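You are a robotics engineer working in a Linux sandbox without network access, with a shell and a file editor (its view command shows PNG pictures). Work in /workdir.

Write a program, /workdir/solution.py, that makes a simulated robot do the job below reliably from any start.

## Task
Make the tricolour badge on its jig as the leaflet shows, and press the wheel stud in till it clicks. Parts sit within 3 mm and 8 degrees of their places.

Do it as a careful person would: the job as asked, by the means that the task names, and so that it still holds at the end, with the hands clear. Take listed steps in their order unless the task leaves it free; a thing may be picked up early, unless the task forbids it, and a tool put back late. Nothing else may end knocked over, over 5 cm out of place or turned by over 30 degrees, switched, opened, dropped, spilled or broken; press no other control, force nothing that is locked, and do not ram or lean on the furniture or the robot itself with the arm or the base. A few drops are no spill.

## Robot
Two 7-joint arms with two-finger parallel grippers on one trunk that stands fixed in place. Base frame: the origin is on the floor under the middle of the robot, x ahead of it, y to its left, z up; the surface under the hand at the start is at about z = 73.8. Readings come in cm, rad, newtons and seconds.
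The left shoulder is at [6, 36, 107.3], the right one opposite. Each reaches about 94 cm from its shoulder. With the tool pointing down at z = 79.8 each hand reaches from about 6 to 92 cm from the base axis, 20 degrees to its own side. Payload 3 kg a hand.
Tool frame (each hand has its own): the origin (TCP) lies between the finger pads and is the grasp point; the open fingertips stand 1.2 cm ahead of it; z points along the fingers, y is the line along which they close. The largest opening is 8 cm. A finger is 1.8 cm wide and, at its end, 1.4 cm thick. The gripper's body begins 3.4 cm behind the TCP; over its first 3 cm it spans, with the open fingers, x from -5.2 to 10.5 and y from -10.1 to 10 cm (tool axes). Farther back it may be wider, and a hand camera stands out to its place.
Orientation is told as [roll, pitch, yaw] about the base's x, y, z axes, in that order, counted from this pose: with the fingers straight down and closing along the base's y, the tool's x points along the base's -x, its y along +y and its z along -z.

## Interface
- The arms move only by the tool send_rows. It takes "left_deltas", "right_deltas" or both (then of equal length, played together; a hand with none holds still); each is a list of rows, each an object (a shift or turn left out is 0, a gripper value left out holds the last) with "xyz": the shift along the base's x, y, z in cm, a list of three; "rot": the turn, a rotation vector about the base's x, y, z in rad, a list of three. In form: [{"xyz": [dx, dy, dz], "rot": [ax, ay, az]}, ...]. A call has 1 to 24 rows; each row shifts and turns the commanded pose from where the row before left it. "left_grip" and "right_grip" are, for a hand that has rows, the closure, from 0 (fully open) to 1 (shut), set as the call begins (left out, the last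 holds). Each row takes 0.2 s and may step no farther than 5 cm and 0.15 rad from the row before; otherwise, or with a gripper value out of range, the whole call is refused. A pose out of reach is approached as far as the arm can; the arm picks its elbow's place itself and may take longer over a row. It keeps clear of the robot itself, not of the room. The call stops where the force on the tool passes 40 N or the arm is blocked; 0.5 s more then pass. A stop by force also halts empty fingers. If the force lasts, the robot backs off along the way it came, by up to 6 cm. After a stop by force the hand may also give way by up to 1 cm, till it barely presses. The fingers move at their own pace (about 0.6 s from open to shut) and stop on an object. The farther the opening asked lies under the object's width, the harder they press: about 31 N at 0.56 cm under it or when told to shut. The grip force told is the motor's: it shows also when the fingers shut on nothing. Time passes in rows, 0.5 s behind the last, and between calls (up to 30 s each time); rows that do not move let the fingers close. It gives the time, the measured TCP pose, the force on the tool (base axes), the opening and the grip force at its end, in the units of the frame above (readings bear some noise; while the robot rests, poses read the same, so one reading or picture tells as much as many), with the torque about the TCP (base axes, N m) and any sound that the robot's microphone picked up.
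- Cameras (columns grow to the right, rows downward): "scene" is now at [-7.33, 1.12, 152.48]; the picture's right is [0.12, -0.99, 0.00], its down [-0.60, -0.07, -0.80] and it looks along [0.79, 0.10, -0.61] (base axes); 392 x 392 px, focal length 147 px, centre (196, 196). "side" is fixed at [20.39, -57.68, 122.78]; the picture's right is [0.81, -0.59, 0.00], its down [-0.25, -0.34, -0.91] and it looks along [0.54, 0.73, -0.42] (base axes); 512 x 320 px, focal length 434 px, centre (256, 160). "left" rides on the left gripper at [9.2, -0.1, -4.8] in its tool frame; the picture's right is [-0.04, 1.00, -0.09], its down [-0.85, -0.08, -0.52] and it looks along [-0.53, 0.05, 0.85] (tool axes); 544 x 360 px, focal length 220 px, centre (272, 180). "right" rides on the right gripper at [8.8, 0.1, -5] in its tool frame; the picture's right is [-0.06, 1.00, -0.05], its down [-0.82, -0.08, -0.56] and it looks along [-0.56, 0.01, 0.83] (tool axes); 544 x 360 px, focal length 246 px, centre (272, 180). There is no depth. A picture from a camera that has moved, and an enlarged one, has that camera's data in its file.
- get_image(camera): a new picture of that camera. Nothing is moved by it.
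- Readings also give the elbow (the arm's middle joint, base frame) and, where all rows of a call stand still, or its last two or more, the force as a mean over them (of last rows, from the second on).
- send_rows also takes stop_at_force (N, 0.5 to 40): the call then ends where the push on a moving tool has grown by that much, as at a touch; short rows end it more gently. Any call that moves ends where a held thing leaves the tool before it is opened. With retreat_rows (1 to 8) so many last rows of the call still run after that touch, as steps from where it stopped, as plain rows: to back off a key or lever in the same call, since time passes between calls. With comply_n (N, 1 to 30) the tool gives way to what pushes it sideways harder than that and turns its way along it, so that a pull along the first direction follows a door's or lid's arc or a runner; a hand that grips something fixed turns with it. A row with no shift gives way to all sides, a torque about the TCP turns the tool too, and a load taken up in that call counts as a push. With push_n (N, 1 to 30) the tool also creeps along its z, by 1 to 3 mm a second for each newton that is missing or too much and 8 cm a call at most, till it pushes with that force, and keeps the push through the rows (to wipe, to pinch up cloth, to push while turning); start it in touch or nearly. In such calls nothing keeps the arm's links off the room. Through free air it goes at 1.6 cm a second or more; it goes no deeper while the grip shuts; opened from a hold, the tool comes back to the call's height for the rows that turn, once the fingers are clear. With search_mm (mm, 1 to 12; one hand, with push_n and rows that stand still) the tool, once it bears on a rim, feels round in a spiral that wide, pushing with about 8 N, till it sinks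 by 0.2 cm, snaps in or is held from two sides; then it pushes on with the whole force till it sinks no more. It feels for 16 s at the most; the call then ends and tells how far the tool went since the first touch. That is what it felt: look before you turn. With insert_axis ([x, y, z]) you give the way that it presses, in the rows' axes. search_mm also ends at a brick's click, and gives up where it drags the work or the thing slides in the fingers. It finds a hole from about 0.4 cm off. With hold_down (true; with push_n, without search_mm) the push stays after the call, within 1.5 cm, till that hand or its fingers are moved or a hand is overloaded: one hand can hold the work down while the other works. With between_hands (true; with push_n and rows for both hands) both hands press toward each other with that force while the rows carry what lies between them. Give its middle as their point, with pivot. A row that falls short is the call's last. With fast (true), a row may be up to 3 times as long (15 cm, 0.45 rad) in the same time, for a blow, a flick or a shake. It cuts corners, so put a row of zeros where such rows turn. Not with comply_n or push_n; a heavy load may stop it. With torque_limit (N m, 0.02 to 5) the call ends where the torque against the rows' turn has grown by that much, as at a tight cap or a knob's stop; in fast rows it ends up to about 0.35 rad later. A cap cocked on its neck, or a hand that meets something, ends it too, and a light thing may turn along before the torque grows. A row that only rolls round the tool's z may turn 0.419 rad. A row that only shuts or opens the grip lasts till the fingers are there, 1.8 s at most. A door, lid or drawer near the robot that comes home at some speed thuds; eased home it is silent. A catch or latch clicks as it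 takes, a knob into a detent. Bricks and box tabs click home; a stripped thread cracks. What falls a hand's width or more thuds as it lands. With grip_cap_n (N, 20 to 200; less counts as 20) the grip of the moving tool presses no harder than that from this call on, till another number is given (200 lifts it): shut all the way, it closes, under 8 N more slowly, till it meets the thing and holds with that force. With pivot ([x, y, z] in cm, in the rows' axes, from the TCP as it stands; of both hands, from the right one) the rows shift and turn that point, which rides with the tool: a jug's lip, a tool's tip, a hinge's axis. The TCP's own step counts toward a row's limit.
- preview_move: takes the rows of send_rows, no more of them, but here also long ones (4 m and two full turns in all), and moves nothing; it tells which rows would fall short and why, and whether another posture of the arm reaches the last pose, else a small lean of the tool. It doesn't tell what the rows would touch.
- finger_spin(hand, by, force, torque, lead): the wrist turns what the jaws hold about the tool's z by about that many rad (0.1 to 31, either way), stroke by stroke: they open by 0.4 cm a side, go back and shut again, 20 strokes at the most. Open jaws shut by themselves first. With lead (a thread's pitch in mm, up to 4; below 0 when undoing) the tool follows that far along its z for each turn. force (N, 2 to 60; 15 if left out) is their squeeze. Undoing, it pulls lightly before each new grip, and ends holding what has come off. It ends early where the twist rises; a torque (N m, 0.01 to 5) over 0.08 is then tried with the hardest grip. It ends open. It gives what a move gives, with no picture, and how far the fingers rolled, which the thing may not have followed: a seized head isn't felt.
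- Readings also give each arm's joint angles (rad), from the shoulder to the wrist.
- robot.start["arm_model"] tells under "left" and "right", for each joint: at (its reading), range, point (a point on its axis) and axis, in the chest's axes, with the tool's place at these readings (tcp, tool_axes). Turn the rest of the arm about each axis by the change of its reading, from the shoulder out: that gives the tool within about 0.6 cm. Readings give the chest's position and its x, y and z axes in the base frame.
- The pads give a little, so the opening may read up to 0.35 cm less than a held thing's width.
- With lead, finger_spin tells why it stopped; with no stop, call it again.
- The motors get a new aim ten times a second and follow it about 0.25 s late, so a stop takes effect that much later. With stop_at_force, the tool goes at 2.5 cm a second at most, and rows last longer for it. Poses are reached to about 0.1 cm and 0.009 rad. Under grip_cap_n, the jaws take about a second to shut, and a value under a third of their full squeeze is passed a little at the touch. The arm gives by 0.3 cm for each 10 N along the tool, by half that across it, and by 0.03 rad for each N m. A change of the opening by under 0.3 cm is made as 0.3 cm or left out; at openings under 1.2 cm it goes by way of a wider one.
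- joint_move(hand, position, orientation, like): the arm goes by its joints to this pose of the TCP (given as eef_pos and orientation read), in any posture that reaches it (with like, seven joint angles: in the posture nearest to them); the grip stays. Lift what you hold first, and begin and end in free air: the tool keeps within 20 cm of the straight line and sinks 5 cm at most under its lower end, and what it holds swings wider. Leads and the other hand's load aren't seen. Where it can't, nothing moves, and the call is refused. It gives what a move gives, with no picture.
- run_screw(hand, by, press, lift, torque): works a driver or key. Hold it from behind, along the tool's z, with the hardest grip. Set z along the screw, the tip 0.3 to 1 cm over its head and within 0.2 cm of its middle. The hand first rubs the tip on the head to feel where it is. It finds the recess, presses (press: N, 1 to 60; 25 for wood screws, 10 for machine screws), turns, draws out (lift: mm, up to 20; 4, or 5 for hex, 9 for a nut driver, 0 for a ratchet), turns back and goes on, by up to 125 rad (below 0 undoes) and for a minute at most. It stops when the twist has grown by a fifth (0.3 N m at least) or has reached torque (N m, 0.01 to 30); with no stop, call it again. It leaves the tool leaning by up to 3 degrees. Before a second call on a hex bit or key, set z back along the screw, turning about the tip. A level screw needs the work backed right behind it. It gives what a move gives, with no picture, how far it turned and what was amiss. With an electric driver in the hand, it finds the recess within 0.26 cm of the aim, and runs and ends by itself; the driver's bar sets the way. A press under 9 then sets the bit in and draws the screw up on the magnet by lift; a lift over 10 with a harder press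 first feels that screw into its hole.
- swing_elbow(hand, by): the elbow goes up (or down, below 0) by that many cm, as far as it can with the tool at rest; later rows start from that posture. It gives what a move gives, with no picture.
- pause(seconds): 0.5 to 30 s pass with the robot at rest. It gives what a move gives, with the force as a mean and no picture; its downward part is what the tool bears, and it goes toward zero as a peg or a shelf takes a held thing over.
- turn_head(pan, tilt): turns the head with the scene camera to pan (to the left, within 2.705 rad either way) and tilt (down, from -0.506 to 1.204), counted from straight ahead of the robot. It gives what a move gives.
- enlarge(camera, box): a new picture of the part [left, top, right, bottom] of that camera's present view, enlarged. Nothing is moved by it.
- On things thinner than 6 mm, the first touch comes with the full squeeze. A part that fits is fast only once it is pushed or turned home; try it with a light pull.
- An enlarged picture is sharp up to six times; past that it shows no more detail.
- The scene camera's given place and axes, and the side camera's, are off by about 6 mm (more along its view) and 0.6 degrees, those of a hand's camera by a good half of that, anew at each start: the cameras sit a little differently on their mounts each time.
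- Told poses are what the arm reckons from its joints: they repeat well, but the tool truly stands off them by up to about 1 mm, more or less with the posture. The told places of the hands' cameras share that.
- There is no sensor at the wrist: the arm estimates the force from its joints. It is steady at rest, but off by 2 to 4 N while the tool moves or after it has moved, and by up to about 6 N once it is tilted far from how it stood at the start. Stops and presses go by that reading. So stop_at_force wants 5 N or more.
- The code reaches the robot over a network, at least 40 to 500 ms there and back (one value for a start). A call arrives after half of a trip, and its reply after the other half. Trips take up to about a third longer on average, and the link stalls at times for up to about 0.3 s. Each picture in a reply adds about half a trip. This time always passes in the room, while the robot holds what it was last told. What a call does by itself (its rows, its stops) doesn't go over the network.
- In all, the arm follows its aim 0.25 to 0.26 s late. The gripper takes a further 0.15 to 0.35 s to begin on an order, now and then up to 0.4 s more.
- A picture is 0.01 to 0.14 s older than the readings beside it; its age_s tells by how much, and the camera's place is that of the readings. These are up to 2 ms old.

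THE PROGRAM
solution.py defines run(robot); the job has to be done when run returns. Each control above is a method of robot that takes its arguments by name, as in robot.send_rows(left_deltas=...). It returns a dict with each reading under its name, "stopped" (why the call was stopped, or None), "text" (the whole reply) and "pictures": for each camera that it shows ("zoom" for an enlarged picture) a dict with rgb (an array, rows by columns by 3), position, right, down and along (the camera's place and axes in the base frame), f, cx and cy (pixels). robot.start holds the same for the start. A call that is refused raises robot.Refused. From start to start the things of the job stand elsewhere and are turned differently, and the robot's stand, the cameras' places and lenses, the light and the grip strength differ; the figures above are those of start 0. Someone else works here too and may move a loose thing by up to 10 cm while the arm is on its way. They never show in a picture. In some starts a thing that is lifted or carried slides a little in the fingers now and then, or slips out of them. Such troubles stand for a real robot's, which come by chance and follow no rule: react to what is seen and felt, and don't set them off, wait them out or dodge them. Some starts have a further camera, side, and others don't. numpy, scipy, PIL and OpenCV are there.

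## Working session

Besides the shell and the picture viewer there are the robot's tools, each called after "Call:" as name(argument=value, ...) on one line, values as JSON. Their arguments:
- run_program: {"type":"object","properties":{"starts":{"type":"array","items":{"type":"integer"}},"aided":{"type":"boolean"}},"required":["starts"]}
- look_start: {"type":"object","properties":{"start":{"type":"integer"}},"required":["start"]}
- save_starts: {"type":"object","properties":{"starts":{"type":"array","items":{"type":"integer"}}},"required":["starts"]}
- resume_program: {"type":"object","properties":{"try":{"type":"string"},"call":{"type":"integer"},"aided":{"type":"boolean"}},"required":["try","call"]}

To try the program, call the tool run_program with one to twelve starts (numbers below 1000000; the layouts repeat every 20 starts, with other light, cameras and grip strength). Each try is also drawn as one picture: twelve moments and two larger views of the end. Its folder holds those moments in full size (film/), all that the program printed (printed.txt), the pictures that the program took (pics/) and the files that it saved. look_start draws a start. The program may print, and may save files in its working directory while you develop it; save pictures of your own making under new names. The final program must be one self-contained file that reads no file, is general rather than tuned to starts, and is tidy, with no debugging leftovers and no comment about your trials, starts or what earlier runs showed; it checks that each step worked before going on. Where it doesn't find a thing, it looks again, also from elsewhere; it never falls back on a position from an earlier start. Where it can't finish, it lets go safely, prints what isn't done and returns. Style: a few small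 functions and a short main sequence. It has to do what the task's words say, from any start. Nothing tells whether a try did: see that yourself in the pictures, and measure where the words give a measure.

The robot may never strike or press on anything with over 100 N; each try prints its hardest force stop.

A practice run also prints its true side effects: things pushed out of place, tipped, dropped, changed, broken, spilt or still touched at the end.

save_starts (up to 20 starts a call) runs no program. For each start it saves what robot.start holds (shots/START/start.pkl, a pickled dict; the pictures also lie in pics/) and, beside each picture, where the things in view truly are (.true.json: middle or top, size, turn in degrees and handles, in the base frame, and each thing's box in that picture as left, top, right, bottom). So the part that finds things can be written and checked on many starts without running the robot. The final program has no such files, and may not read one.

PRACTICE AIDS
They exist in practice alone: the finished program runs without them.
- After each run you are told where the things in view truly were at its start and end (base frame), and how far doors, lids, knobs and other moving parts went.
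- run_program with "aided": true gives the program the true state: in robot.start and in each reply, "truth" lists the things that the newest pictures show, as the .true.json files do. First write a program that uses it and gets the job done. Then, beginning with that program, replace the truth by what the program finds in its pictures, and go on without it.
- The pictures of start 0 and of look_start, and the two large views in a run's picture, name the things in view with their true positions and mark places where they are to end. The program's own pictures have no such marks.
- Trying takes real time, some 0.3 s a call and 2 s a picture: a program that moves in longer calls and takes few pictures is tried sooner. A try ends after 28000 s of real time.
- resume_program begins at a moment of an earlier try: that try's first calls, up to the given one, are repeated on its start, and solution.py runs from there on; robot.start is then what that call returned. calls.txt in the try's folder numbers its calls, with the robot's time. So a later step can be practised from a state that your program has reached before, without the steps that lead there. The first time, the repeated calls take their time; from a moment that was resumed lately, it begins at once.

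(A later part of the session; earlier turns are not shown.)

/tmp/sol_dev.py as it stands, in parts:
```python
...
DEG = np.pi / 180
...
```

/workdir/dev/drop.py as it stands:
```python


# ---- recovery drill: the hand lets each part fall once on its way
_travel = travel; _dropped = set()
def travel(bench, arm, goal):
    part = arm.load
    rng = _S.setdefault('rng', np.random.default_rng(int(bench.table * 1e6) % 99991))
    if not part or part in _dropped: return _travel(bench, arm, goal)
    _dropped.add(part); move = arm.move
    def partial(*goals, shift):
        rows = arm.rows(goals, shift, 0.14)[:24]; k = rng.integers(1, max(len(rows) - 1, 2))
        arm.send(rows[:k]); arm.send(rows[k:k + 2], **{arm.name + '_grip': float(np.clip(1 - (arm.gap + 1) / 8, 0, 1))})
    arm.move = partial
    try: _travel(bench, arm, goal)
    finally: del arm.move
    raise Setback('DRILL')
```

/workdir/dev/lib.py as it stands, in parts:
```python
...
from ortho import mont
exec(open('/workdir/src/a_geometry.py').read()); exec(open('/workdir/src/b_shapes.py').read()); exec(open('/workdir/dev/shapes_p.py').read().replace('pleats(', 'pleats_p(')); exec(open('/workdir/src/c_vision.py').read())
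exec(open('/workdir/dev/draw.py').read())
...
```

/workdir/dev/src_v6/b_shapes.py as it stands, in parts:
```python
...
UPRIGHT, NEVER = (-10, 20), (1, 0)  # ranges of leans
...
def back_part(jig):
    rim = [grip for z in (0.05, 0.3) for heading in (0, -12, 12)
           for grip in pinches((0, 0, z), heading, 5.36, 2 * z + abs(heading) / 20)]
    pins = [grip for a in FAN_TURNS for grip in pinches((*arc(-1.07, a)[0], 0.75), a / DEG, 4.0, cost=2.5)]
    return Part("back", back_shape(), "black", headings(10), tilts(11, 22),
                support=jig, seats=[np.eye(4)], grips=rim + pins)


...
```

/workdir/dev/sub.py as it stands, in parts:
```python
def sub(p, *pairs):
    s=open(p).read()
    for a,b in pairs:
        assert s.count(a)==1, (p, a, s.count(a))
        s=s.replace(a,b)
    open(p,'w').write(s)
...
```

```bash
cd /workdir; for d in 027_start50 027_start70; do grep -A16 -m1 "PLAN.*green tail" runs/$d/log.txt | grep -v "feel error" | cut -c1-200; done; grep -h "PLAN.* back " runs/027*/log.txt | awk '{for(i=1;i<=NF;i++) if($i=="w") print $(i+1)}' | sort | uniq -c
```

```text
PLAN none green tail
PLAN [68] green tail left cost 6.70 grip [0.17 0.08 1.03] w 1.2 c 5.50 pick [57.92 23.9  76.96 -0.12  0.12  0.79] place [50.43  4.27 75.58  0.17 -0.02 -1.66] real 159
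     [70] t=118.9 left 1 rows {'grip_cap_n': 20, 'left_grip': 0.725} -> [57.98 24.01 81.94] F [-0.6, 2.0, 1.4] gap 2.36  
  #029 move_part/pick green tail: [0.55] [58.12 24.   76.04] tilt 0.0 yaw -159.9 d [ 0.07 -0.03  0.11]
     [73] t=124.1 left 12 rows {'stop_at_force': 8} -> [58.08 23.85 77.7 ] F [-1.9, 1.2, 2.3] gap 2.36  
     touch [-1.3, 2.7, 2.1] [-0.02  0.03 -0.09]
     [77] t=130.7 left 1 rows {'grip_cap_n': 20, 'left_grip': 1.0} -> [57.97 23.89 76.99] F [-1.2, 2.7, 2.2] gap 1.01  
     [81] t=141.1 left 7 rows {'stop_at_force': 8} -> [50.53  4.22 76.17] F [-1.5, 2.8, 2.0] gap 1.01  
     touch [-1.1, 3.6, 5.9] [ 0.02 -0.04  0.08]
     [85] t=147.6 left 1 rows {'grip_cap_n': 20, 'left_grip': 0.7987500000000001} -> [50.49  4.21 75.58] F [-1.6, 3.3, 5.0] gap 1.6  
  #030 move_part/find green tail: [0.14 0.56] [50.42  3.53 74.17] tilt 0.0 yaw 78.9 d [-0.02 -0.51 -0.46]
PLAN [91] green tail right cost 0.25 grip [-5.7   0.    1.05] w 2.0 c 0.00 pick [49.26 -2.06 75.32  0.   -0.    1.38] place [65.05  5.42 79.71 -0.03  0.11  0.28] real 209
     [93] t=166.7 right 1 rows {'grip_cap_n': 20, 'right_grip': 0.625} -> [49.25 -2.09 80.34] F [2.0, -2.5, 0.5] gap 2.9  
  #031 move_part/pick green tail: [0.77] [50.44  3.52 74.24] tilt 0.0 yaw 78.9 d [ 0.08 -0.   -0.03]
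     [96] t=171.8 right 12 rows {'stop_at_force': 8} -> [49.45 -2.06 75.93] F [1.0, -2.9, 0.8] gap 2.9  
PLAN none green tail
PLAN [66] green tail left cost 5.48 grip [0.4  0.   1.05] w 1.2 c 4.00 pick [57.62 23.83 76.98 -0.   -0.    0.35] place [50.65  4.43 75.55  0.   -0.   -2.09] real 140
     [68] t=103.3 left 1 rows {'grip_cap_n': 20, 'left_grip': 0.725} -> [57.65 23.87 82.09] F [2.4, 1.3, -0.5] gap 2.21  
  #027 move_part/pick green tail: [0.65] [58.29 24.02 75.83] tilt 0.0 yaw -159.9 d [ 0.3   0.06 -0.1 ]
PLAN none green tail
PLAN [70] green tail left cost 6.70 grip [0.17 0.08 1.03] w 1.2 c 5.50 pick [58.16 23.89 76.86 -0.12  0.12  0.79] place [50.47  4.27 75.53  0.17 -0.02 -1.66] real 145
     [72] t=106.8 left 1 rows {'grip_cap_n': 20, 'left_grip': 0.725} -> [58.16 23.79 81.73] F [1.0, 2.9, 1.2] gap 2.21  
  #028 move_part/pick green tail: [0.58] [58.1  23.89 76.07] tilt 0.0 yaw -160.1 d [-0.19 -0.13  0.24]
     [75] t=111.3 left 12 rows {'stop_at_force': 8} -> [58.02 23.78 77.81] F [0.2, 1.1, 1.9] gap 2.21  
     touch [0.9, 1.3, 1.6] [-0.06 -0.04  0.03]
     [79] t=117.1 left 1 rows {'grip_cap_n': 20, 'left_grip': 1.0} -> [57.9  23.75 77.13] F [1.0, 1.1, 1.1] gap 0.95  
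     [83] t=126.7 left 7 rows {'stop_at_force': 8} -> [50.55  4.33 76.27] F [0.2, -0.2, 0.4] gap 0.95  
     touch [0.5, 1.0, 0.2] [-0.05  0.02  0.08]
     [87] t=132.1 left 1 rows {'grip_cap_n': 20, 'left_grip': 0.80625} -> [50.45  4.33 75.64] F [0.4, 1.1, 0.2] gap 1.54  
  #029 move_part/find green tail: [0.14 0.58] [50.17  3.68 74.13] tilt 0.0 yaw 73.1 d [-0.22 -0.42 -0.45]
      6 4.0
      9 5.36
```

```bash
cd /workdir; cat > /tmp/e.py <<'EOF'
exec(open('dev/sub.py').read())
sub('src/b_shapes.py', ('a / DEG, 4.0, cost=2.5)]', 'a / DEG, 4.0, 4, fine=NEVER)]'))
EOF
python /tmp/e.py; ./build.sh dev
```

```text
(no output)
```

Call:
run_program(starts=[71,72,73,74,75,76,77,78,79,90])

```text
start 71: the program ran to its end; ended at 849 s after 496 calls; force stops 0; side effects: none; picture: runs/029_start71/film.png
truly, at the start (base frame, cm): badge back middle [82.8, 26.5, 74.4], turned 174.0 degrees; badge tail middle [65.6, 19.8, 75.1], turned 84.0 degrees; badge tail middle [65.3, 24.6, 75.1], turned -92.0 degrees; badge tail middle [65.2, 29.6, 75.1], turned -107.0 degrees; pleated fan middle [62.4, -8.3, 75.3], turned -69.0 degrees; pleated fan middle [69.2, -8.1, 75.3], turned -63.0 degrees; pleated fan middle [76.0, -8.0, 75.3], turned -89.0 degrees; large rosette middle [57.4, -23.5, 73.9], turned 167.0 degrees; small rosette middle [73.5, -18.6, 74.8], turned -45.0 degrees; wheel stud middle [79.3, -15.2, 75.3], turned -14.0 degrees; tail board middle [70.0, 24.7, 74.1], turned -88.0 degrees; badge jig middle [68.4, 5.7, 75.3], turned -94.0 degrees; rosette board middle [69.4, -12.9, 75.0], turned -89.0 degrees; badge leaflet middle [97.1, 10.9, 86.4], turned -98.0 degrees; white t-shirt middle [69.8, -50.6, 77.0], its own corners (two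 of the hem, then the upper outer ends) [[70.2, -44.4, 73.7], [70.2, -50.8, 73.7], [60.1, -53.9, 73.7], [77.9, -46.3, 73.7]], the middle of its top edge [68.8, -59.6, 73.9], 19% lying open
truly, at the end (base frame, cm): badge back middle [73.0, 5.4, 77.0], turned -94.0 degrees; badge tail middle [66.4, 8.9, 77.1], turned -108.0 degrees; badge tail middle [65.5, 5.9, 77.1], turned -94.0 degrees; badge tail middle [65.9, 2.8, 77.1], turned -80.0 degrees; pleated fan middle [76.0, 5.2, 77.7], turned -94.0 degrees; pleated fan middle [72.6, 7.5, 77.7], turned 27.0 degrees; pleated fan middle [72.3, 3.3, 77.7], turned 145.0 degrees; large rosette middle [73.7, 5.4, 78.1], turned 163.0 degrees; small rosette middle [73.7, 5.4, 78.8], turned -47.0 degrees; wheel stud middle [73.7, 5.4, 78.6], turned 68.0 degrees; white t-shirt middle [69.8, -50.6, 77.0], its own corners (two of the hem, then the upper outer ends) [[70.2, -44.4, 73.7], [70.2, -50.8, 73.7], [60.1, -53.9, 73.7], [77.9, -46.3, 73.7]], the middle of its top edge [68.8, -59.6, 73.9], 19% lying open; laundry tray middle [69.2, -50.5, 75.9], turned -94.0 degrees
The badge is made and its stud has clicked in.

start 72: the program ran to its end; ended at 668 s after 421 calls; force stops 0; side effects: none; picture: runs/029_start72/film.png
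truly, at the start (base frame, cm): badge back middle [73.0, 26.9, 76.1], turned 84.0 degrees; badge tail middle [58.4, 21.1, 76.7], turned 93.0 degrees; badge tail middle [58.5, 16.0, 76.4], turned 63.0 degrees; badge tail middle [58.4, 26.1, 76.7], turned -88.0 degrees; pleated fan middle [55.5, -11.7, 76.9], turned -91.0 degrees; pleated fan middle [62.3, -11.8, 76.9], turned -91.0 degrees; pleated fan middle [69.1, -12.0, 76.9], turned -91.0 degrees; large rosette middle [56.1, -21.3, 76.7], turned 143.0 degrees; small rosette middle [62.2, -24.8, 76.3], turned 109.0 degrees; wheel stud middle [62.8, -18.4, 76.8], turned -164.0 degrees; tail board middle [62.9, 21.4, 75.6], turned -88.0 degrees; rosette board middle [62.4, -16.6, 76.6], turned -91.0 degrees; badge jig middle [62.9, 4.2, 76.9], turned -95.0 degrees; white t-shirt middle [63.4, -52.1, 78.6], its own corners (two of the hem, then the upper outer ends) [[63.9, -45.9, 75.3], [63.8, -52.3, 75.3], [53.7, -55.3, 75.2], [71.6, -47.9, 75.2]], the middle of its top edge [62.4, -61.1, 75.5], 19% lying open; laundry tray middle [62.8, -52.0, 77.5], turned -95.0 degrees
truly, at the end (base frame, cm): badge back middle [67.4, 3.8, 78.6], turned -95.0 degrees; badge tail middle [60.9, 7.4, 78.6], turned -109.0 degrees; badge tail middle [60.0, 4.5, 78.6], turned -95.0 degrees; badge tail middle [60.3, 1.4, 78.6], turned -81.0 degrees; pleated fan middle [67.1, 5.9, 79.3], turned 25.0 degrees; pleated fan middle [70.4, 3.6, 79.3], turned -95.0 degrees; pleated fan middle [66.7, 1.7, 79.3], turned 146.0 degrees; large rosette middle [68.0, 3.7, 79.7], turned 146.0 degrees; small rosette middle [68.0, 3.7, 80.4], turned 142.0 degrees; wheel stud middle [68.1, 3.8, 80.2], turned -114.0 degrees; white t-shirt middle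 [63.4, -52.1, 78.6], its own corners (two of the hem, then the upper outer ends) [[63.9, -45.9, 75.3], [63.8, -52.3, 75.3], [53.7, -55.3, 75.2], [71.6, -47.9, 75.2]], the middle of its top edge [62.4, -61.1, 75.5], 19% lying open; laundry tray middle [62.8, -52.0, 77.5], turned -95.0 degrees; tail board middle [62.9, 21.5, 75.6], turned -88.0 degrees; rosette board middle [62.4, -16.6, 76.6], turned -91.0 degrees
The badge is made and its stud has clicked in.

start 73: the program ran to its end; ended at 732 s after 399 calls; force stops 0; side effects: none; picture: runs/029_start73/film.png
truly, at the start (base frame, cm): badge back middle [72.6, 35.2, 76.2], turned -167.0 degrees; badge tail middle [63.8, 30.1, 76.8], turned 108.0 degrees; badge tail middle [65.1, 20.9, 76.8], turned -81.0 degrees; badge tail middle [64.8, 25.6, 76.8], turned -69.0 degrees; pleated fan middle [61.6, -6.0, 77.0], turned -91.0 degrees; pleated fan middle [68.4, -6.1, 77.0], turned -75.0 degrees; pleated fan middle [75.1, -6.1, 77.0], turned -20.0 degrees; large rosette middle [58.3, -14.6, 76.5], turned 114.0 degrees; small rosette middle [72.7, -19.0, 76.4], turned -51.0 degrees; wheel stud middle [80.7, -17.8, 76.0], turned 64.0 degrees; tail board middle [68.6, 26.4, 75.7], turned -81.0 degrees; rosette board middle [68.5, -10.9, 76.7], turned -91.0 degrees; badge jig middle [70.1, 8.5, 77.0], turned -87.0 degrees
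truly, at the end (base frame, cm): badge back middle [74.7, 8.8, 78.7], turned -87.0 degrees; badge tail middle [67.7, 11.5, 78.7], turned -100.0 degrees; badge tail middle [67.2, 8.4, 78.7], turned -86.0 degrees; badge tail middle [68.0, 5.4, 78.7], turned -72.0 degrees; pleated fan middle [74.3, 6.7, 79.4], turned 153.0 degrees; pleated fan middle [77.8, 9.0, 79.4], turned -87.0 degrees; pleated fan middle [74.2, 10.9, 79.4], turned 33.0 degrees; large rosette middle [75.5, 8.9, 79.8], turned 119.0 degrees; small rosette middle [75.4, 8.9, 80.5], turned -81.0 degrees; wheel stud middle [75.4, 8.8, 80.3], turned -141.0 degrees; white t-shirt middle [74.1, -48.2, 78.7], its own corners (two of the hem, then the upper outer ends) [[74.1, -42.0, 75.4], [74.5, -48.4, 75.4], [64.6, -52.1, 75.3], [81.9, -43.5, 75.3]], the middle of its top edge [73.7, -57.3, 75.6], 19% lying open; tail board middle [68.6, 26.4, 75.7], turned -81.0 degrees; laundry tray middle [73.5, -48.1, 77.6], turned -91.0 degrees
The badge is made and its stud has clicked in.

start 74: the program ran to its end; ended at 1153 s after 599 calls; force stops 0; side effects: none; picture: runs/029_start74/film.png
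truly, at the start (base frame, cm): badge back middle [74.0, 10.6, 75.0], turned 91.0 degrees; badge tail middle [60.8, 12.7, 75.4], turned 71.0 degrees; badge tail middle [62.1, 22.0, 75.4], turned -115.0 degrees; badge tail middle [62.1, 17.0, 75.4], turned -99.0 degrees; pleated fan middle [58.0, -20.4, 75.6], turned -73.0 degrees; pleated fan middle [64.5, -18.3, 75.6], turned -73.0 degrees; pleated fan middle [71.0, -16.3, 75.6], turned -73.0 degrees; large rosette middle [55.4, -27.5, 74.6], turned 68.0 degrees; small rosette middle [69.6, -29.3, 75.1], turned 158.0 degrees; wheel stud middle [53.7, -20.4, 75.5], turned -162.0 degrees; tail board middle [65.9, 17.0, 74.3], turned -94.0 degrees; badge jig middle [66.9, -1.0, 75.6], turned -91.0 degrees; rosette board middle [66.1, -22.9, 75.3], turned -73.0 degrees; badge leaflet middle [92.1, -5.4, 86.7], turned -88.0 degrees; white t-shirt middle [71.4, -57.2, 77.3], its own corners (two of the hem, then the upper outer ends) [[71.4, -51.0, 74.0], [71.8, -57.3, 74.0], [61.9, -61.0, 73.9], [79.2, -52.4, 73.9]], the middle of its top edge [71.0, -66.3, 74.2], 19% lying open
truly, at the end (base frame, cm): badge back middle [71.4, -1.1, 77.3], turned -91.0 degrees; badge tail middle [64.6, 2.0, 77.3], turned -104.0 degrees; badge tail middle [63.9, -1.1, 77.3], turned -89.0 degrees; badge tail middle [64.5, -4.0, 77.3], turned -77.0 degrees; pleated fan middle [70.9, 1.0, 78.0], turned 28.0 degrees; pleated fan middle [74.5, -1.1, 78.0], turned -91.0 degrees; pleated fan middle [70.8, -3.1, 78.0], turned 151.0 degrees; large rosette middle [72.0, -1.0, 78.4], turned 141.0 degrees; small rosette middle [72.1, -1.1, 79.1], turned 133.0 degrees; wheel stud middle [72.1, -1.1, 78.9], turned 51.0 degrees; rosette board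 middle [60.6, -17.7, 75.3], turned -92.0 degrees; white t-shirt middle [71.4, -57.2, 77.3], its own corners (two of the hem, then the upper outer ends) [[71.4, -51.0, 74.0], [71.8, -57.3, 74.0], [61.9, -61.0, 73.9], [79.2, -52.4, 73.9]], the middle of its top edge [71.0, -66.3, 74.2], 19% lying open
The badge is made and its stud has clicked in.

start 75: the program ran to its end; ended at 768 s after 423 calls; force stops 0; side effects: none; picture: runs/029_start75/film.png
truly, at the start (base frame, cm): badge back middle [83.1, 20.4, 75.2], turned 154.0 degrees; badge tail middle [66.3, 27.3, 76.5], turned 70.0 degrees; badge tail middle [64.2, 22.3, 76.5], turned -104.0 degrees; badge tail middle [68.5, 31.7, 76.5], turned -108.0 degrees; pleated fan middle [64.6, -11.4, 76.7], turned -96.0 degrees; pleated fan middle [71.4, -12.2, 76.7], turned -96.0 degrees; pleated fan middle [78.2, -12.9, 76.7], turned -83.0 degrees; large rosette middle [64.3, -21.0, 76.5], turned -170.0 degrees; small rosette middle [74.4, -15.8, 76.0], turned 124.0 degrees; wheel stud middle [62.3, -24.7, 75.7], turned 180.0 degrees; rosette board middle [71.0, -17.0, 76.4], turned -97.0 degrees; tail board middle [70.4, 25.2, 75.4], turned -113.0 degrees; badge jig middle [72.1, 3.7, 76.7], turned -96.0 degrees; white t-shirt middle [74.1, -50.9, 78.4], its own corners (two of the hem, then the upper outer ends) [[74.2, -44.6, 75.0], [74.5, -51.0, 75.0], [64.6, -54.5, 75.0], [82.0, -46.2, 75.0]], the middle of its top edge [73.6, -59.9, 75.2], 19% lying open; laundry tray middle [73.5, -50.7, 77.3], turned -91.0 degrees
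truly, at the end (base frame, cm): badge back middle [76.7, 3.2, 78.3], turned -96.0 degrees; badge tail middle [70.1, 6.9, 78.4], turned -110.0 degrees; badge tail middle [69.1, 3.9, 78.4], turned -96.0 degrees; badge tail middle [69.4, 0.9, 78.4], turned -82.0 degrees; pleated fan middle [79.7, 2.9, 79.1], turned -96.0 degrees; pleated fan middle [75.9, 1.2, 79.1], turned 142.0 degrees; pleated fan middle [76.3, 5.3, 79.1], turned 22.0 degrees; large rosette middle [77.3, 3.1, 79.5], turned -175.0 degrees; small rosette middle [77.3, 3.1, 80.2], turned 148.0 degrees; wheel stud middle [77.3, 3.1, 79.9], turned -110.0 degrees; white t-shirt middle [74.1, -50.9, 78.4], its own corners (two of the hem, then the upper outer ends) [[74.2, -44.6, 75.0], [74.5, -51.0, 75.0], [64.6, -54.5, 75.0], [82.0, -46.2, 75.0]], the middle of its top edge [73.6, -59.9, 75.2], 19% lying open; tail board middle [70.4, 25.2, 75.4], turned -113.0 degrees; laundry tray middle [73.5, -50.7, 77.3], turned -91.0 degrees
The badge is made and its stud has clicked in.

start 76: the program ran to its end; ended at 610 s after 345 calls; force stops 0; side effects: none; picture: runs/029_start76/film.png
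truly, at the start (base frame, cm): badge back middle [64.8, 25.7, 76.1], turned 153.0 degrees; badge tail middle [53.3, 21.2, 76.4], turned -107.0 degrees; badge tail middle [53.0, 17.0, 76.4], turned -88.0 degrees; badge tail middle [53.5, 26.1, 76.4], turned 82.0 degrees; pleated fan middle [52.8, -13.2, 76.6], turned -94.0 degrees; pleated fan middle [59.6, -13.6, 76.6], turned -96.0 degrees; pleated fan middle [66.4, -14.1, 76.6], turned -94.0 degrees; large rosette middle [53.0, -22.9, 76.4], turned -92.0 degrees; small rosette middle [60.6, -23.3, 76.4], turned -94.0 degrees; wheel stud middle [71.7, -21.5, 75.3], turned -94.0 degrees; tail board middle [57.7, 21.1, 75.4], turned -96.0 degrees; rosette board middle [59.5, -18.4, 76.3], turned -94.0 degrees; badge jig middle [62.7, 1.5, 76.6], turned -94.0 degrees; badge leaflet middle [85.8, 7.6, 87.7], turned -91.0 degrees; flag middle [66.7, 54.7, 76.3], its own corners [[64.1, 47.1, 74.9], [60.7, 56.6, 74.5], [61.0, 63.1, 74.5], [76.4, 51.7, 74.6]], 36% lying open; white t-shirt middle [67.4, -54.5, 78.3], its own corners (two of the hem, then the upper outer ends) [[67.2, -48.3, 75.0], [67.8, -54.6, 75.0], [58.2, -58.8, 75.0], [75.0, -49.4, 75.0]], the middle of its top edge [67.4, -63.6, 75.2], 19% lying open
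truly, at the end (base frame, cm): badge back middle [67.3, 1.1, 78.3], turned -94.0 degrees; badge tail middle [60.6, 4.7, 78.4], turned -108.0 degrees; badge tail middle [59.8, 1.7, 78.4], turned -94.0 degrees; badge tail middle [60.2, -1.4, 78.4], turned -80.0 degrees; pleated fan middle [66.6, -0.9, 79.0], turned 146.0 degrees; pleated fan middle [66.8, 3.2, 79.0], turned 28.0 degrees; pleated fan middle [70.3, 0.9, 79.0], turned -94.0 degrees; large rosette middle [67.9, 1.0, 79.4], turned -94.0 degrees; small rosette middle [67.9, 1.0, 80.1], turned -94.0 degrees; wheel stud middle [67.9, 1.1, 79.9], turned -97.0 degrees; tail board middle [57.7, 21.1, 75.4], turned -96.0 degrees; white t-shirt middle [67.4, -54.5, 78.3], its own corners (two of the hem, then the upper outer ends) [[67.2, -48.3, 75.0], [67.8, -54.6, 75.0], [58.2, -58.8, 75.0], [75.0, -49.4, 75.0]], the middle of its top edge [67.4, -63.6, 75.2], 19% lying open; flag middle [66.7, 54.7, 76.3], its own corners [[64.1, 47.1, 74.9], [60.7, 56.6, 74.5], [61.0, 63.1, 74.5], [76.4, 51.7, 74.6]], 36% lying open; rosette board middle [59.4, -18.4, 76.3], turned -94.0 degrees; laundry tray middle [66.9, -54.5, 77.2], turned -88.0 degrees
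The badge is made and its stud has clicked in.

start 77: the program ran to its end; ended at 596 s after 345 calls; force stops 0; side effects: none; picture: runs/029_start77/film.png
truly, at the start (base frame, cm): badge back middle [78.1, 13.7, 74.7], turned -137.0 degrees; badge tail middle [59.2, 11.2, 75.5], turned -85.0 degrees; badge tail middle [59.8, 16.1, 75.5], turned -94.0 degrees; badge tail middle [61.5, 20.7, 75.5], turned -121.0 degrees; pleated fan middle [56.8, -16.5, 75.7], turned -108.0 degrees; pleated fan middle [63.3, -18.6, 75.7], turned -108.0 degrees; pleated fan middle [69.7, -20.7, 75.7], turned -108.0 degrees; large rosette middle [51.9, -31.0, 74.8], turned -60.0 degrees; small rosette middle [59.4, -29.6, 75.2], turned -67.0 degrees; wheel stud middle [69.1, -33.3, 75.7], turned 98.0 degrees; tail board middle [64.4, 15.1, 74.5], turned -105.0 degrees; rosette board middle [61.9, -23.2, 75.4], turned -108.0 degrees; badge jig middle [67.7, -3.4, 75.7], turned -98.0 degrees; white t-shirt middle [64.8, -59.5, 77.5], its own corners (two of the hem, then the upper outer ends) [[65.4, -53.3, 74.1], [65.2, -59.7, 74.1], [55.1, -62.5, 74.1], [73.0, -55.4, 74.1]], the middle of its top edge [63.6, -68.5, 74.3], 19% lying open; laundry tray middle [64.2, -59.4, 76.3], turned -95.0 degrees
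truly, at the end (base frame, cm): badge back middle [72.2, -4.2, 77.4], turned -97.0 degrees; badge tail middle [65.8, -0.1, 77.5], turned -114.0 degrees; badge tail middle [64.8, -3.0, 77.5], turned -100.0 degrees; badge tail middle [65.0, -6.2, 77.5], turned -85.0 degrees; pleated fan middle [72.0, -2.0, 78.1], turned 24.0 degrees; pleated fan middle [75.3, -4.6, 78.1], turned -98.0 degrees; pleated fan middle [71.4, -6.2, 78.1], turned 141.0 degrees; large rosette middle [72.9, -4.3, 78.6], turned -76.0 degrees; small rosette middle [72.9, -4.3, 79.3], turned -71.0 degrees; wheel stud middle [72.9, -4.2, 79.0], turned -160.0 degrees; rosette board middle [61.9, -23.2, 75.4], turned -108.0 degrees; white t-shirt middle [64.8, -59.5, 77.5], its own corners (two of the hem, then the upper outer ends) [[65.4, -53.3, 74.1], [65.2, -59.7, 74.1], [55.1, -62.5, 74.1], [73.0, -55.4, 74.1]], the middle of its top edge [63.6, -68.5, 74.3], 19% lying open; laundry tray middle [64.2, -59.4, 76.3], turned -95.0 degrees
The badge is made and its stud has clicked in.

start 78: the program ran to its end; ended at 598 s after 364 calls; force stops 0; side effects: none; picture: runs/029_start78/film.png
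truly, at the start (base frame, cm): badge back middle [65.5, 25.8, 76.5], turned 22.0 degrees; badge tail middle [55.6, 14.4, 76.5], turned -80.0 degrees; badge tail middle [53.3, 24.0, 76.5], turned 87.0 degrees; badge tail middle [55.1, 19.6, 76.5], turned -81.0 degrees; pleated fan middle [53.8, -12.8, 76.7], turned -92.0 degrees; pleated fan middle [60.6, -13.0, 76.7], turned -92.0 degrees; pleated fan middle [67.4, -13.2, 76.7], turned -92.0 degrees; large rosette middle [48.9, -23.1, 75.8], turned -94.0 degrees; small rosette middle [56.6, -21.2, 76.2], turned 59.0 degrees; wheel stud middle [53.7, -28.9, 75.4], turned 56.0 degrees; rosette board middle [60.7, -17.8, 76.4], turned -92.0 degrees; badge jig middle [59.5, 0.8, 76.7], turned -89.0 degrees; tail board middle [58.8, 20.6, 75.5], turned -76.0 degrees; badge leaflet middle [85.3, -6.1, 87.8], turned -85.0 degrees; flag middle [66.5, 54.1, 76.4], its own corners [[63.8, 46.4, 75.0], [60.5, 56.0, 74.6], [60.8, 62.6, 74.6], [76.1, 51.0, 74.7]], 36% lying open; white t-shirt middle [66.0, -55.2, 78.4], its own corners (two of the hem, then the upper outer ends) [[65.8, -49.0, 75.1], [66.4, -55.3, 75.1], [56.7, -59.3, 75.1], [73.7, -50.1, 75.1]], the middle of its top edge [65.9, -64.3, 75.3], 19% lying open
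truly, at the end (base frame, cm): badge back middle [64.1, 0.9, 78.4], turned -89.0 degrees; badge tail middle [57.2, 3.8, 78.5], turned -103.0 degrees; badge tail middle [56.6, 0.7, 78.5], turned -88.0 degrees; badge tail middle [57.3, -2.3, 78.5], turned -74.0 degrees; pleated fan middle [63.5, -1.2, 79.1], turned 151.0 degrees; pleated fan middle [67.1, 1.0, 79.1], turned -89.0 degrees; pleated fan middle [63.5, 3.0, 79.1], turned 31.0 degrees; large rosette middle [64.8, 1.0, 79.5], turned -91.0 degrees; small rosette middle [64.8, 1.0, 80.2], turned 56.0 degrees; wheel stud middle [64.7, 0.9, 80.0], turned 145.0 degrees; white t-shirt middle [66.0, -55.2, 78.4], its own corners (two of the hem, then the upper outer ends) [[65.8, -49.0, 75.1], [66.4, -55.3, 75.1], [56.7, -59.3, 75.1], [73.7, -50.1, 75.1]], the middle of its top edge [65.9, -64.3, 75.3], 19% lying open; tail board middle [58.8, 20.6, 75.5], turned -76.0 degrees; flag middle [66.5, 54.1, 76.4], its own corners [[63.8, 46.4, 75.0], [60.5, 56.0, 74.6], [60.8, 62.6, 74.6], [76.1, 51.0, 74.7]], 36% lying open; laundry tray middle [65.4, -55.1, 77.3], turned -89.0 degrees; rosette board middle [60.7, -17.8, 76.4], turned -92.0 degrees
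The badge is made and its stud has clicked in.

start 79: the program ran to its end; ended at 756 s after 461 calls; force stops 0; side effects: none; picture: runs/029_start79/film.png
truly, at the start (base frame, cm): badge back middle [76.2, 16.6, 76.3], turned -111.0 degrees; badge tail middle [65.1, 10.6, 76.6], turned -99.0 degrees; badge tail middle [64.1, 5.9, 76.6], turned 64.0 degrees; badge tail middle [64.9, 15.4, 76.6], turned -98.0 degrees; pleated fan middle [61.1, -25.2, 76.8], turned -80.0 degrees; pleated fan middle [67.8, -24.0, 76.8], turned -67.0 degrees; pleated fan middle [74.3, -22.6, 76.8], turned -25.0 degrees; large rosette middle [57.7, -32.0, 75.9], turned -151.0 degrees; small rosette middle [67.0, -35.3, 76.2], turned 35.0 degrees; wheel stud middle [77.1, -30.2, 76.7], turned 8.0 degrees; rosette board middle [68.8, -28.7, 76.5], turned -80.0 degrees; white t-shirt middle [72.4, -64.2, 78.5], its own corners (two of the hem, then the upper outer ends) [[72.7, -58.0, 75.2], [72.7, -64.3, 75.2], [62.7, -67.5, 75.1], [80.4, -59.7, 75.1]], the middle of its top edge [71.5, -73.2, 75.4], 19% lying open; laundry tray middle [71.8, -64.0, 77.4], turned -93.0 degrees; tail board middle [69.1, 10.2, 75.5], turned -97.0 degrees
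truly, at the end (base frame, cm): badge back middle [75.1, -8.1, 78.5], turned -93.0 degrees; badge tail middle [68.4, -4.7, 78.5], turned -107.0 degrees; badge tail middle [67.6, -7.7, 78.5], turned -93.0 degrees; badge tail middle [68.1, -10.8, 78.5], turned -79.0 degrees; pleated fan middle [78.1, -8.3, 79.2], turned -93.0 degrees; pleated fan middle [74.4, -10.2, 79.2], turned 147.0 degrees; pleated fan middle [74.7, -6.0, 79.2], turned 26.0 degrees; large rosette middle [75.7, -8.2, 79.6], turned -157.0 degrees; small rosette middle [75.7, -8.1, 80.3], turned 32.0 degrees; wheel stud middle [75.8, -8.1, 80.1], turned -98.0 degrees; rosette board middle [68.9, -29.2, 76.5], turned -81.0 degrees
The badge is made and its stud has clicked in.

start 90: the program ran to its end; ended at 969 s after 483 calls; force stops 0; side effects: none; picture: runs/029_start90/film.png
truly, at the start (base frame, cm): badge back middle [79.0, 28.2, 74.9], turned -103.0 degrees; badge tail middle [62.9, 20.5, 75.4], turned -82.0 degrees; badge tail middle [62.4, 29.5, 75.1], turned -65.0 degrees; badge tail middle [62.6, 25.6, 75.4], turned 110.0 degrees; pleated fan middle [61.8, -6.6, 75.6], turned -94.0 degrees; pleated fan middle [68.6, -7.1, 75.6], turned -94.0 degrees; pleated fan middle [75.3, -7.3, 75.6], turned -47.0 degrees; large rosette middle [58.1, -18.8, 75.0], turned 17.0 degrees; small rosette middle [66.9, -14.5, 75.0], turned 177.0 degrees; wheel stud middle [78.1, -20.8, 75.6], turned 32.0 degrees; rosette board middle [68.4, -11.9, 75.3], turned -94.0 degrees; tail board middle [67.0, 25.6, 74.4], turned -85.0 degrees; badge jig middle [68.1, 8.7, 75.6], turned -88.0 degrees; badge leaflet middle [91.3, -2.4, 86.8], turned -88.0 degrees
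truly, at the end (base frame, cm): badge back middle [72.7, 8.9, 77.3], turned -87.0 degrees; badge tail middle [65.7, 11.6, 77.4], turned -102.0 degrees; badge tail middle [65.2, 8.5, 77.4], turned -88.0 degrees; badge tail middle [65.9, 5.5, 77.4], turned -74.0 degrees; pleated fan middle [72.3, 6.8, 78.0], turned 153.0 degrees; pleated fan middle [72.0, 10.9, 78.0], turned 30.0 degrees; pleated fan middle [75.8, 9.1, 78.0], turned -86.0 degrees; large rosette middle [73.4, 8.9, 78.5], turned 17.0 degrees; small rosette middle [73.4, 8.9, 79.2], turned 171.0 degrees; wheel stud middle [73.3, 8.9, 78.9], turned -101.0 degrees; tail board middle [67.0, 25.7, 74.4], turned -86.0 degrees; white t-shirt middle [75.4, -47.2, 77.4], its own corners (two of the hem, then the upper outer ends) [[75.1, -41.0, 74.0], [75.8, -47.3, 74.0], [66.1, -51.5, 74.0], [82.9, -42.0, 74.0]], the middle of its top edge [75.4, -56.3, 74.2], 19% lying open
The badge is made and its stud has clicked in.
```

```bash
cd /workdir; cp -r src dev/src_v7; python dev/brief.py 029 'NONE|NOTSEAT|!! [^D]|i\(.*i\(|Error|PRESS F|DRAG|OVERT|limit' | cut -c1-250; grep "rosette board" runs/029_start74/log.txt | cut -c1-150
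```

```text
== 029_start71
[352] DRAG wheel stud c0 jm #140:0.51 #141:0.5 #142:0.65
[377] OVERTURN wheel stud right c2.05 #143NONE(wheel stud 0.34) !! it isn't where it was jm #144:0.52 #145:0.52 #146:0.62
[395] OVERTURN wheel stud right c2.56 #147:0.71 #148:0.59
[420] OVERTURN wheel stud left c1.83 #149:0.69 #150NONE(wheel stud 0.16) #151:0.55
== 029_start72
[301] small rosette right c0.32 #121:0.72 [312]the held thing left the tool; the commanded pose i !! the held thing left the tool; the comman jm #122:0.49 #123:0.64 #124NONE(small rosette 0.2) #125:0.57
[330] small rosette left c0.31 #126NONE(small rosette 0.06) !! it isn't where it was #127:0.49 #128:0.64 #129NONE(small rosette 0.12) #130:0.57
== 029_start73
== 029_start74
[143] orange tail right c0.80 #50:0.77 i(.13,.03,.46|3,-0|j.42) i(.17,.03,.43|5,0|j.44) i(-.11,.10,.16|6,-0|j.47) S(.08,.03|0,-1|j.44) OK S(.06,.06|1,-1|j.48) OK S(.10,.11|1,-1|j.51) OK
[245] DRAG fan c0 #99:0.52 #100:0.54 #101NONE(fan 0.22) #102:0.45
[267] DRAG fan c0 jm #103:0.51 #104:0.52 #105NONE(fan 0.21) #106:0.45
[292] DRAG fan c0 #107:0.52 #108:0.52 #109:0.43
[373] large rosette right c0.33 #131:0.66 !! it isn't where it was #132:0.5 #133:0.53 #134:0.51
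[442] wheel stud right c3.93 #162NONE(wheel stud 0.2) !! it isn't where it was #163:0.56 #164:0.51 #165NONE(wheel stud 0.28) #166:0.62
[457] DRAG wheel stud c0 #167:0.58 #168:0.54 #169:0.66
[477] OVERTURN wheel stud right c1.74 #170:0.66 #171NONE(wheel stud 0.32) #172:0.7
[502] OVERTURN wheel stud left c1.85 #173:0.63 #174NONE(wheel stud 0.18) #175:0.63
== 029_start75
[272] fan left c2.12 #97:0.65 i(.01,-.02,.43|4,-0|j.62) i(.01,.17,.07|4,0|j.65) #110:0.42 S(.09,-.03|0,0|j.41) OK S(.03,-.02|0,-0|j.44) OK S(.03,-.02|0,-1|j.42) OK
== 029_start76
== 029_start77
== 029_start78
[39] back left c0.55 #15:0.62 [57]stop i(-.02,-.03,.35|6,-0|j.74) [64]stop i(.12,-.00,.45|7,-0|j.69) i(-.07,-.03,.10|1,-0|j.74) S(.08,-.03|0,-0|j.66) OK
== 029_start79
[40] back left c3.21 #16:0.59 i(-.05,-.00,.36|5,1|j.67) !! it keeps shifting #33:0.65 #34:0.66 #35:0.48
[371] wheel stud right c9.26 #158:0.72 !! the fingers didn't get it #159:0.48 #160:0.53 #161:0.69
== 029_start90
[41] back left c1.50 #16:0.57 i(-.03,.05,.13|0,0|j.64) S(.41,-.08|0,-0|j.62) NOTSEATED
[67] back left c1.70 #27:0.55 [77]the held thing left the tool; the commanded pose i !! the held thing left the tool; the comman #28:0.53 #29:0.68 #30NONE(back 0.02) #31NONE(back 0.15) #32NONE(back 0.21) #33NONE(back 0.15) #34:0.52 S(.40,-.11|0,-0|j.
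[332] large rosette left c0.46 #134:0.64 [343]the held thing left the tool; the commanded pose i !! the held thing left the tool; the comman #135:0.46 #136:0.52 #137NONE(large rosette 0.02) #138:0.48
[419] wheel stud right c6.50 #166:0.69 !! it isn't where it was #167:0.48 #168:0.56 #169:0.64
  #002 run/survey rosette board: [0.47 0.47] [ 65.92 -22.95  73.18] tilt 0.2 yaw 17.2 d [ 0.42  0.05 -0.02]
  #100 look_afresh/find rosette board: [0.54] [ 64.49 -21.4   73.13] tilt 0.1 yaw 11.7 d [-1.43  1.54 -0.33]
  #104 look_afresh/find rosette board: [0.35 0.52] [ 62.58 -19.65  73.07] tilt 0.1 yaw 4.9 d [-1.91  1.75 -0.39]
  #108 look_afresh/find rosette board: [0.19 0.52] [ 60.58 -17.73  73.09] tilt 0.1 yaw -1.9 d [-2.    1.93 -0.37]
  #133 look_afresh/find rosette board: [0.53] [ 60.45 -17.7   73.22] tilt 0.2 yaw -1.8 d [-0.13  0.02 -0.24]
  #164 look_afresh/find rosette board: [0.51] [ 60.48 -17.73  73.24] tilt 0.4 yaw -1.8 d [ 0.02 -0.02 -0.22]
  #168 look_afresh/find rosette board: [0.54] [ 60.4  -17.74  73.21] tilt 0.5 yaw -1.8 d [-0.08 -0.01 -0.25]
```

```bash
cd /workdir && ls && wc -l src/*.py && cat dev/offline.py && cat build.sh
```

```text
build.sh
dev
pics
runs
shots
solution.py
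src
start0
  169 src/a_geometry.py
  232 src/b_shapes.py
  283 src/c_vision.py
  204 src/d_arm.py
  246 src/e_bench.py
  398 src/f_job.py
 1532 total
exec(open('/workdir/dev/replay.py').read())
import types, time
def bench_of(run, upto=9999):
    L = get(run); d = L[1]['dir']
    start = pickle.load(open(f"/workdir/shots/{int(d.split('start')[1]) % 20}/start.pkl", 'rb'))
    b = Bench(types.SimpleNamespace(start=start))
    pics = sorted(glob.glob(d+'/pics/*_zoom.png'), key=lambda p: int(os.path.basename(p).split('_')[0]))
    for n, e in L.items():
        if n > upto: break
        for p, (nm, o) in list(zip(b.parts, e['on_jig'][1:]))[len(b.joined):]:
            p.pose = b.jig.pose @ o; b.set_joined(p, True)
        if max(e['scores']) < FOUND: continue
        c = [t for t in [b.jig, *b.boards, *b.parts] if t.name == e['name']]
        t = next((t for t in c if (t.pose is None if 'survey' in str(e['who']) else t not in b.joined)), c[0])
        b.note(t, e['T'].copy())
        if n == 1: b.scenery += leaflet_in(View(load(pics[e['look']])), b)
    return b, L
def show(ps, part):
    for r in list(ps)[:6]: print(r.arm.name, round(r.cost, 2), r.grip.width, 'pick', r.arm.coordinates(part.pose @ r.grip.frame), 'place', r.arm.coordinates(r.goal @ r.grip.frame))
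def wide_of(e, back=2):
    pics = sorted(glob.glob(e['dir']+'/pics/*_zoom.png'), key=lambda p: int(os.path.basename(p).split('_')[0]))
    return view_of(dict(e, file=pics[e['look']-back], extra=[]))
#!/bin/sh
# usage: build.sh [dev [drop]]
cd /workdir; cat src/*.py > solution.py
if [ "$1" = dev ]; then (echo; cat dev/draw.py dev/debug.py) >> solution.py; fi
if [ "$2" = drop ]; then cat dev/drop.py >> solution.py; fi
python -c "import solution"
```

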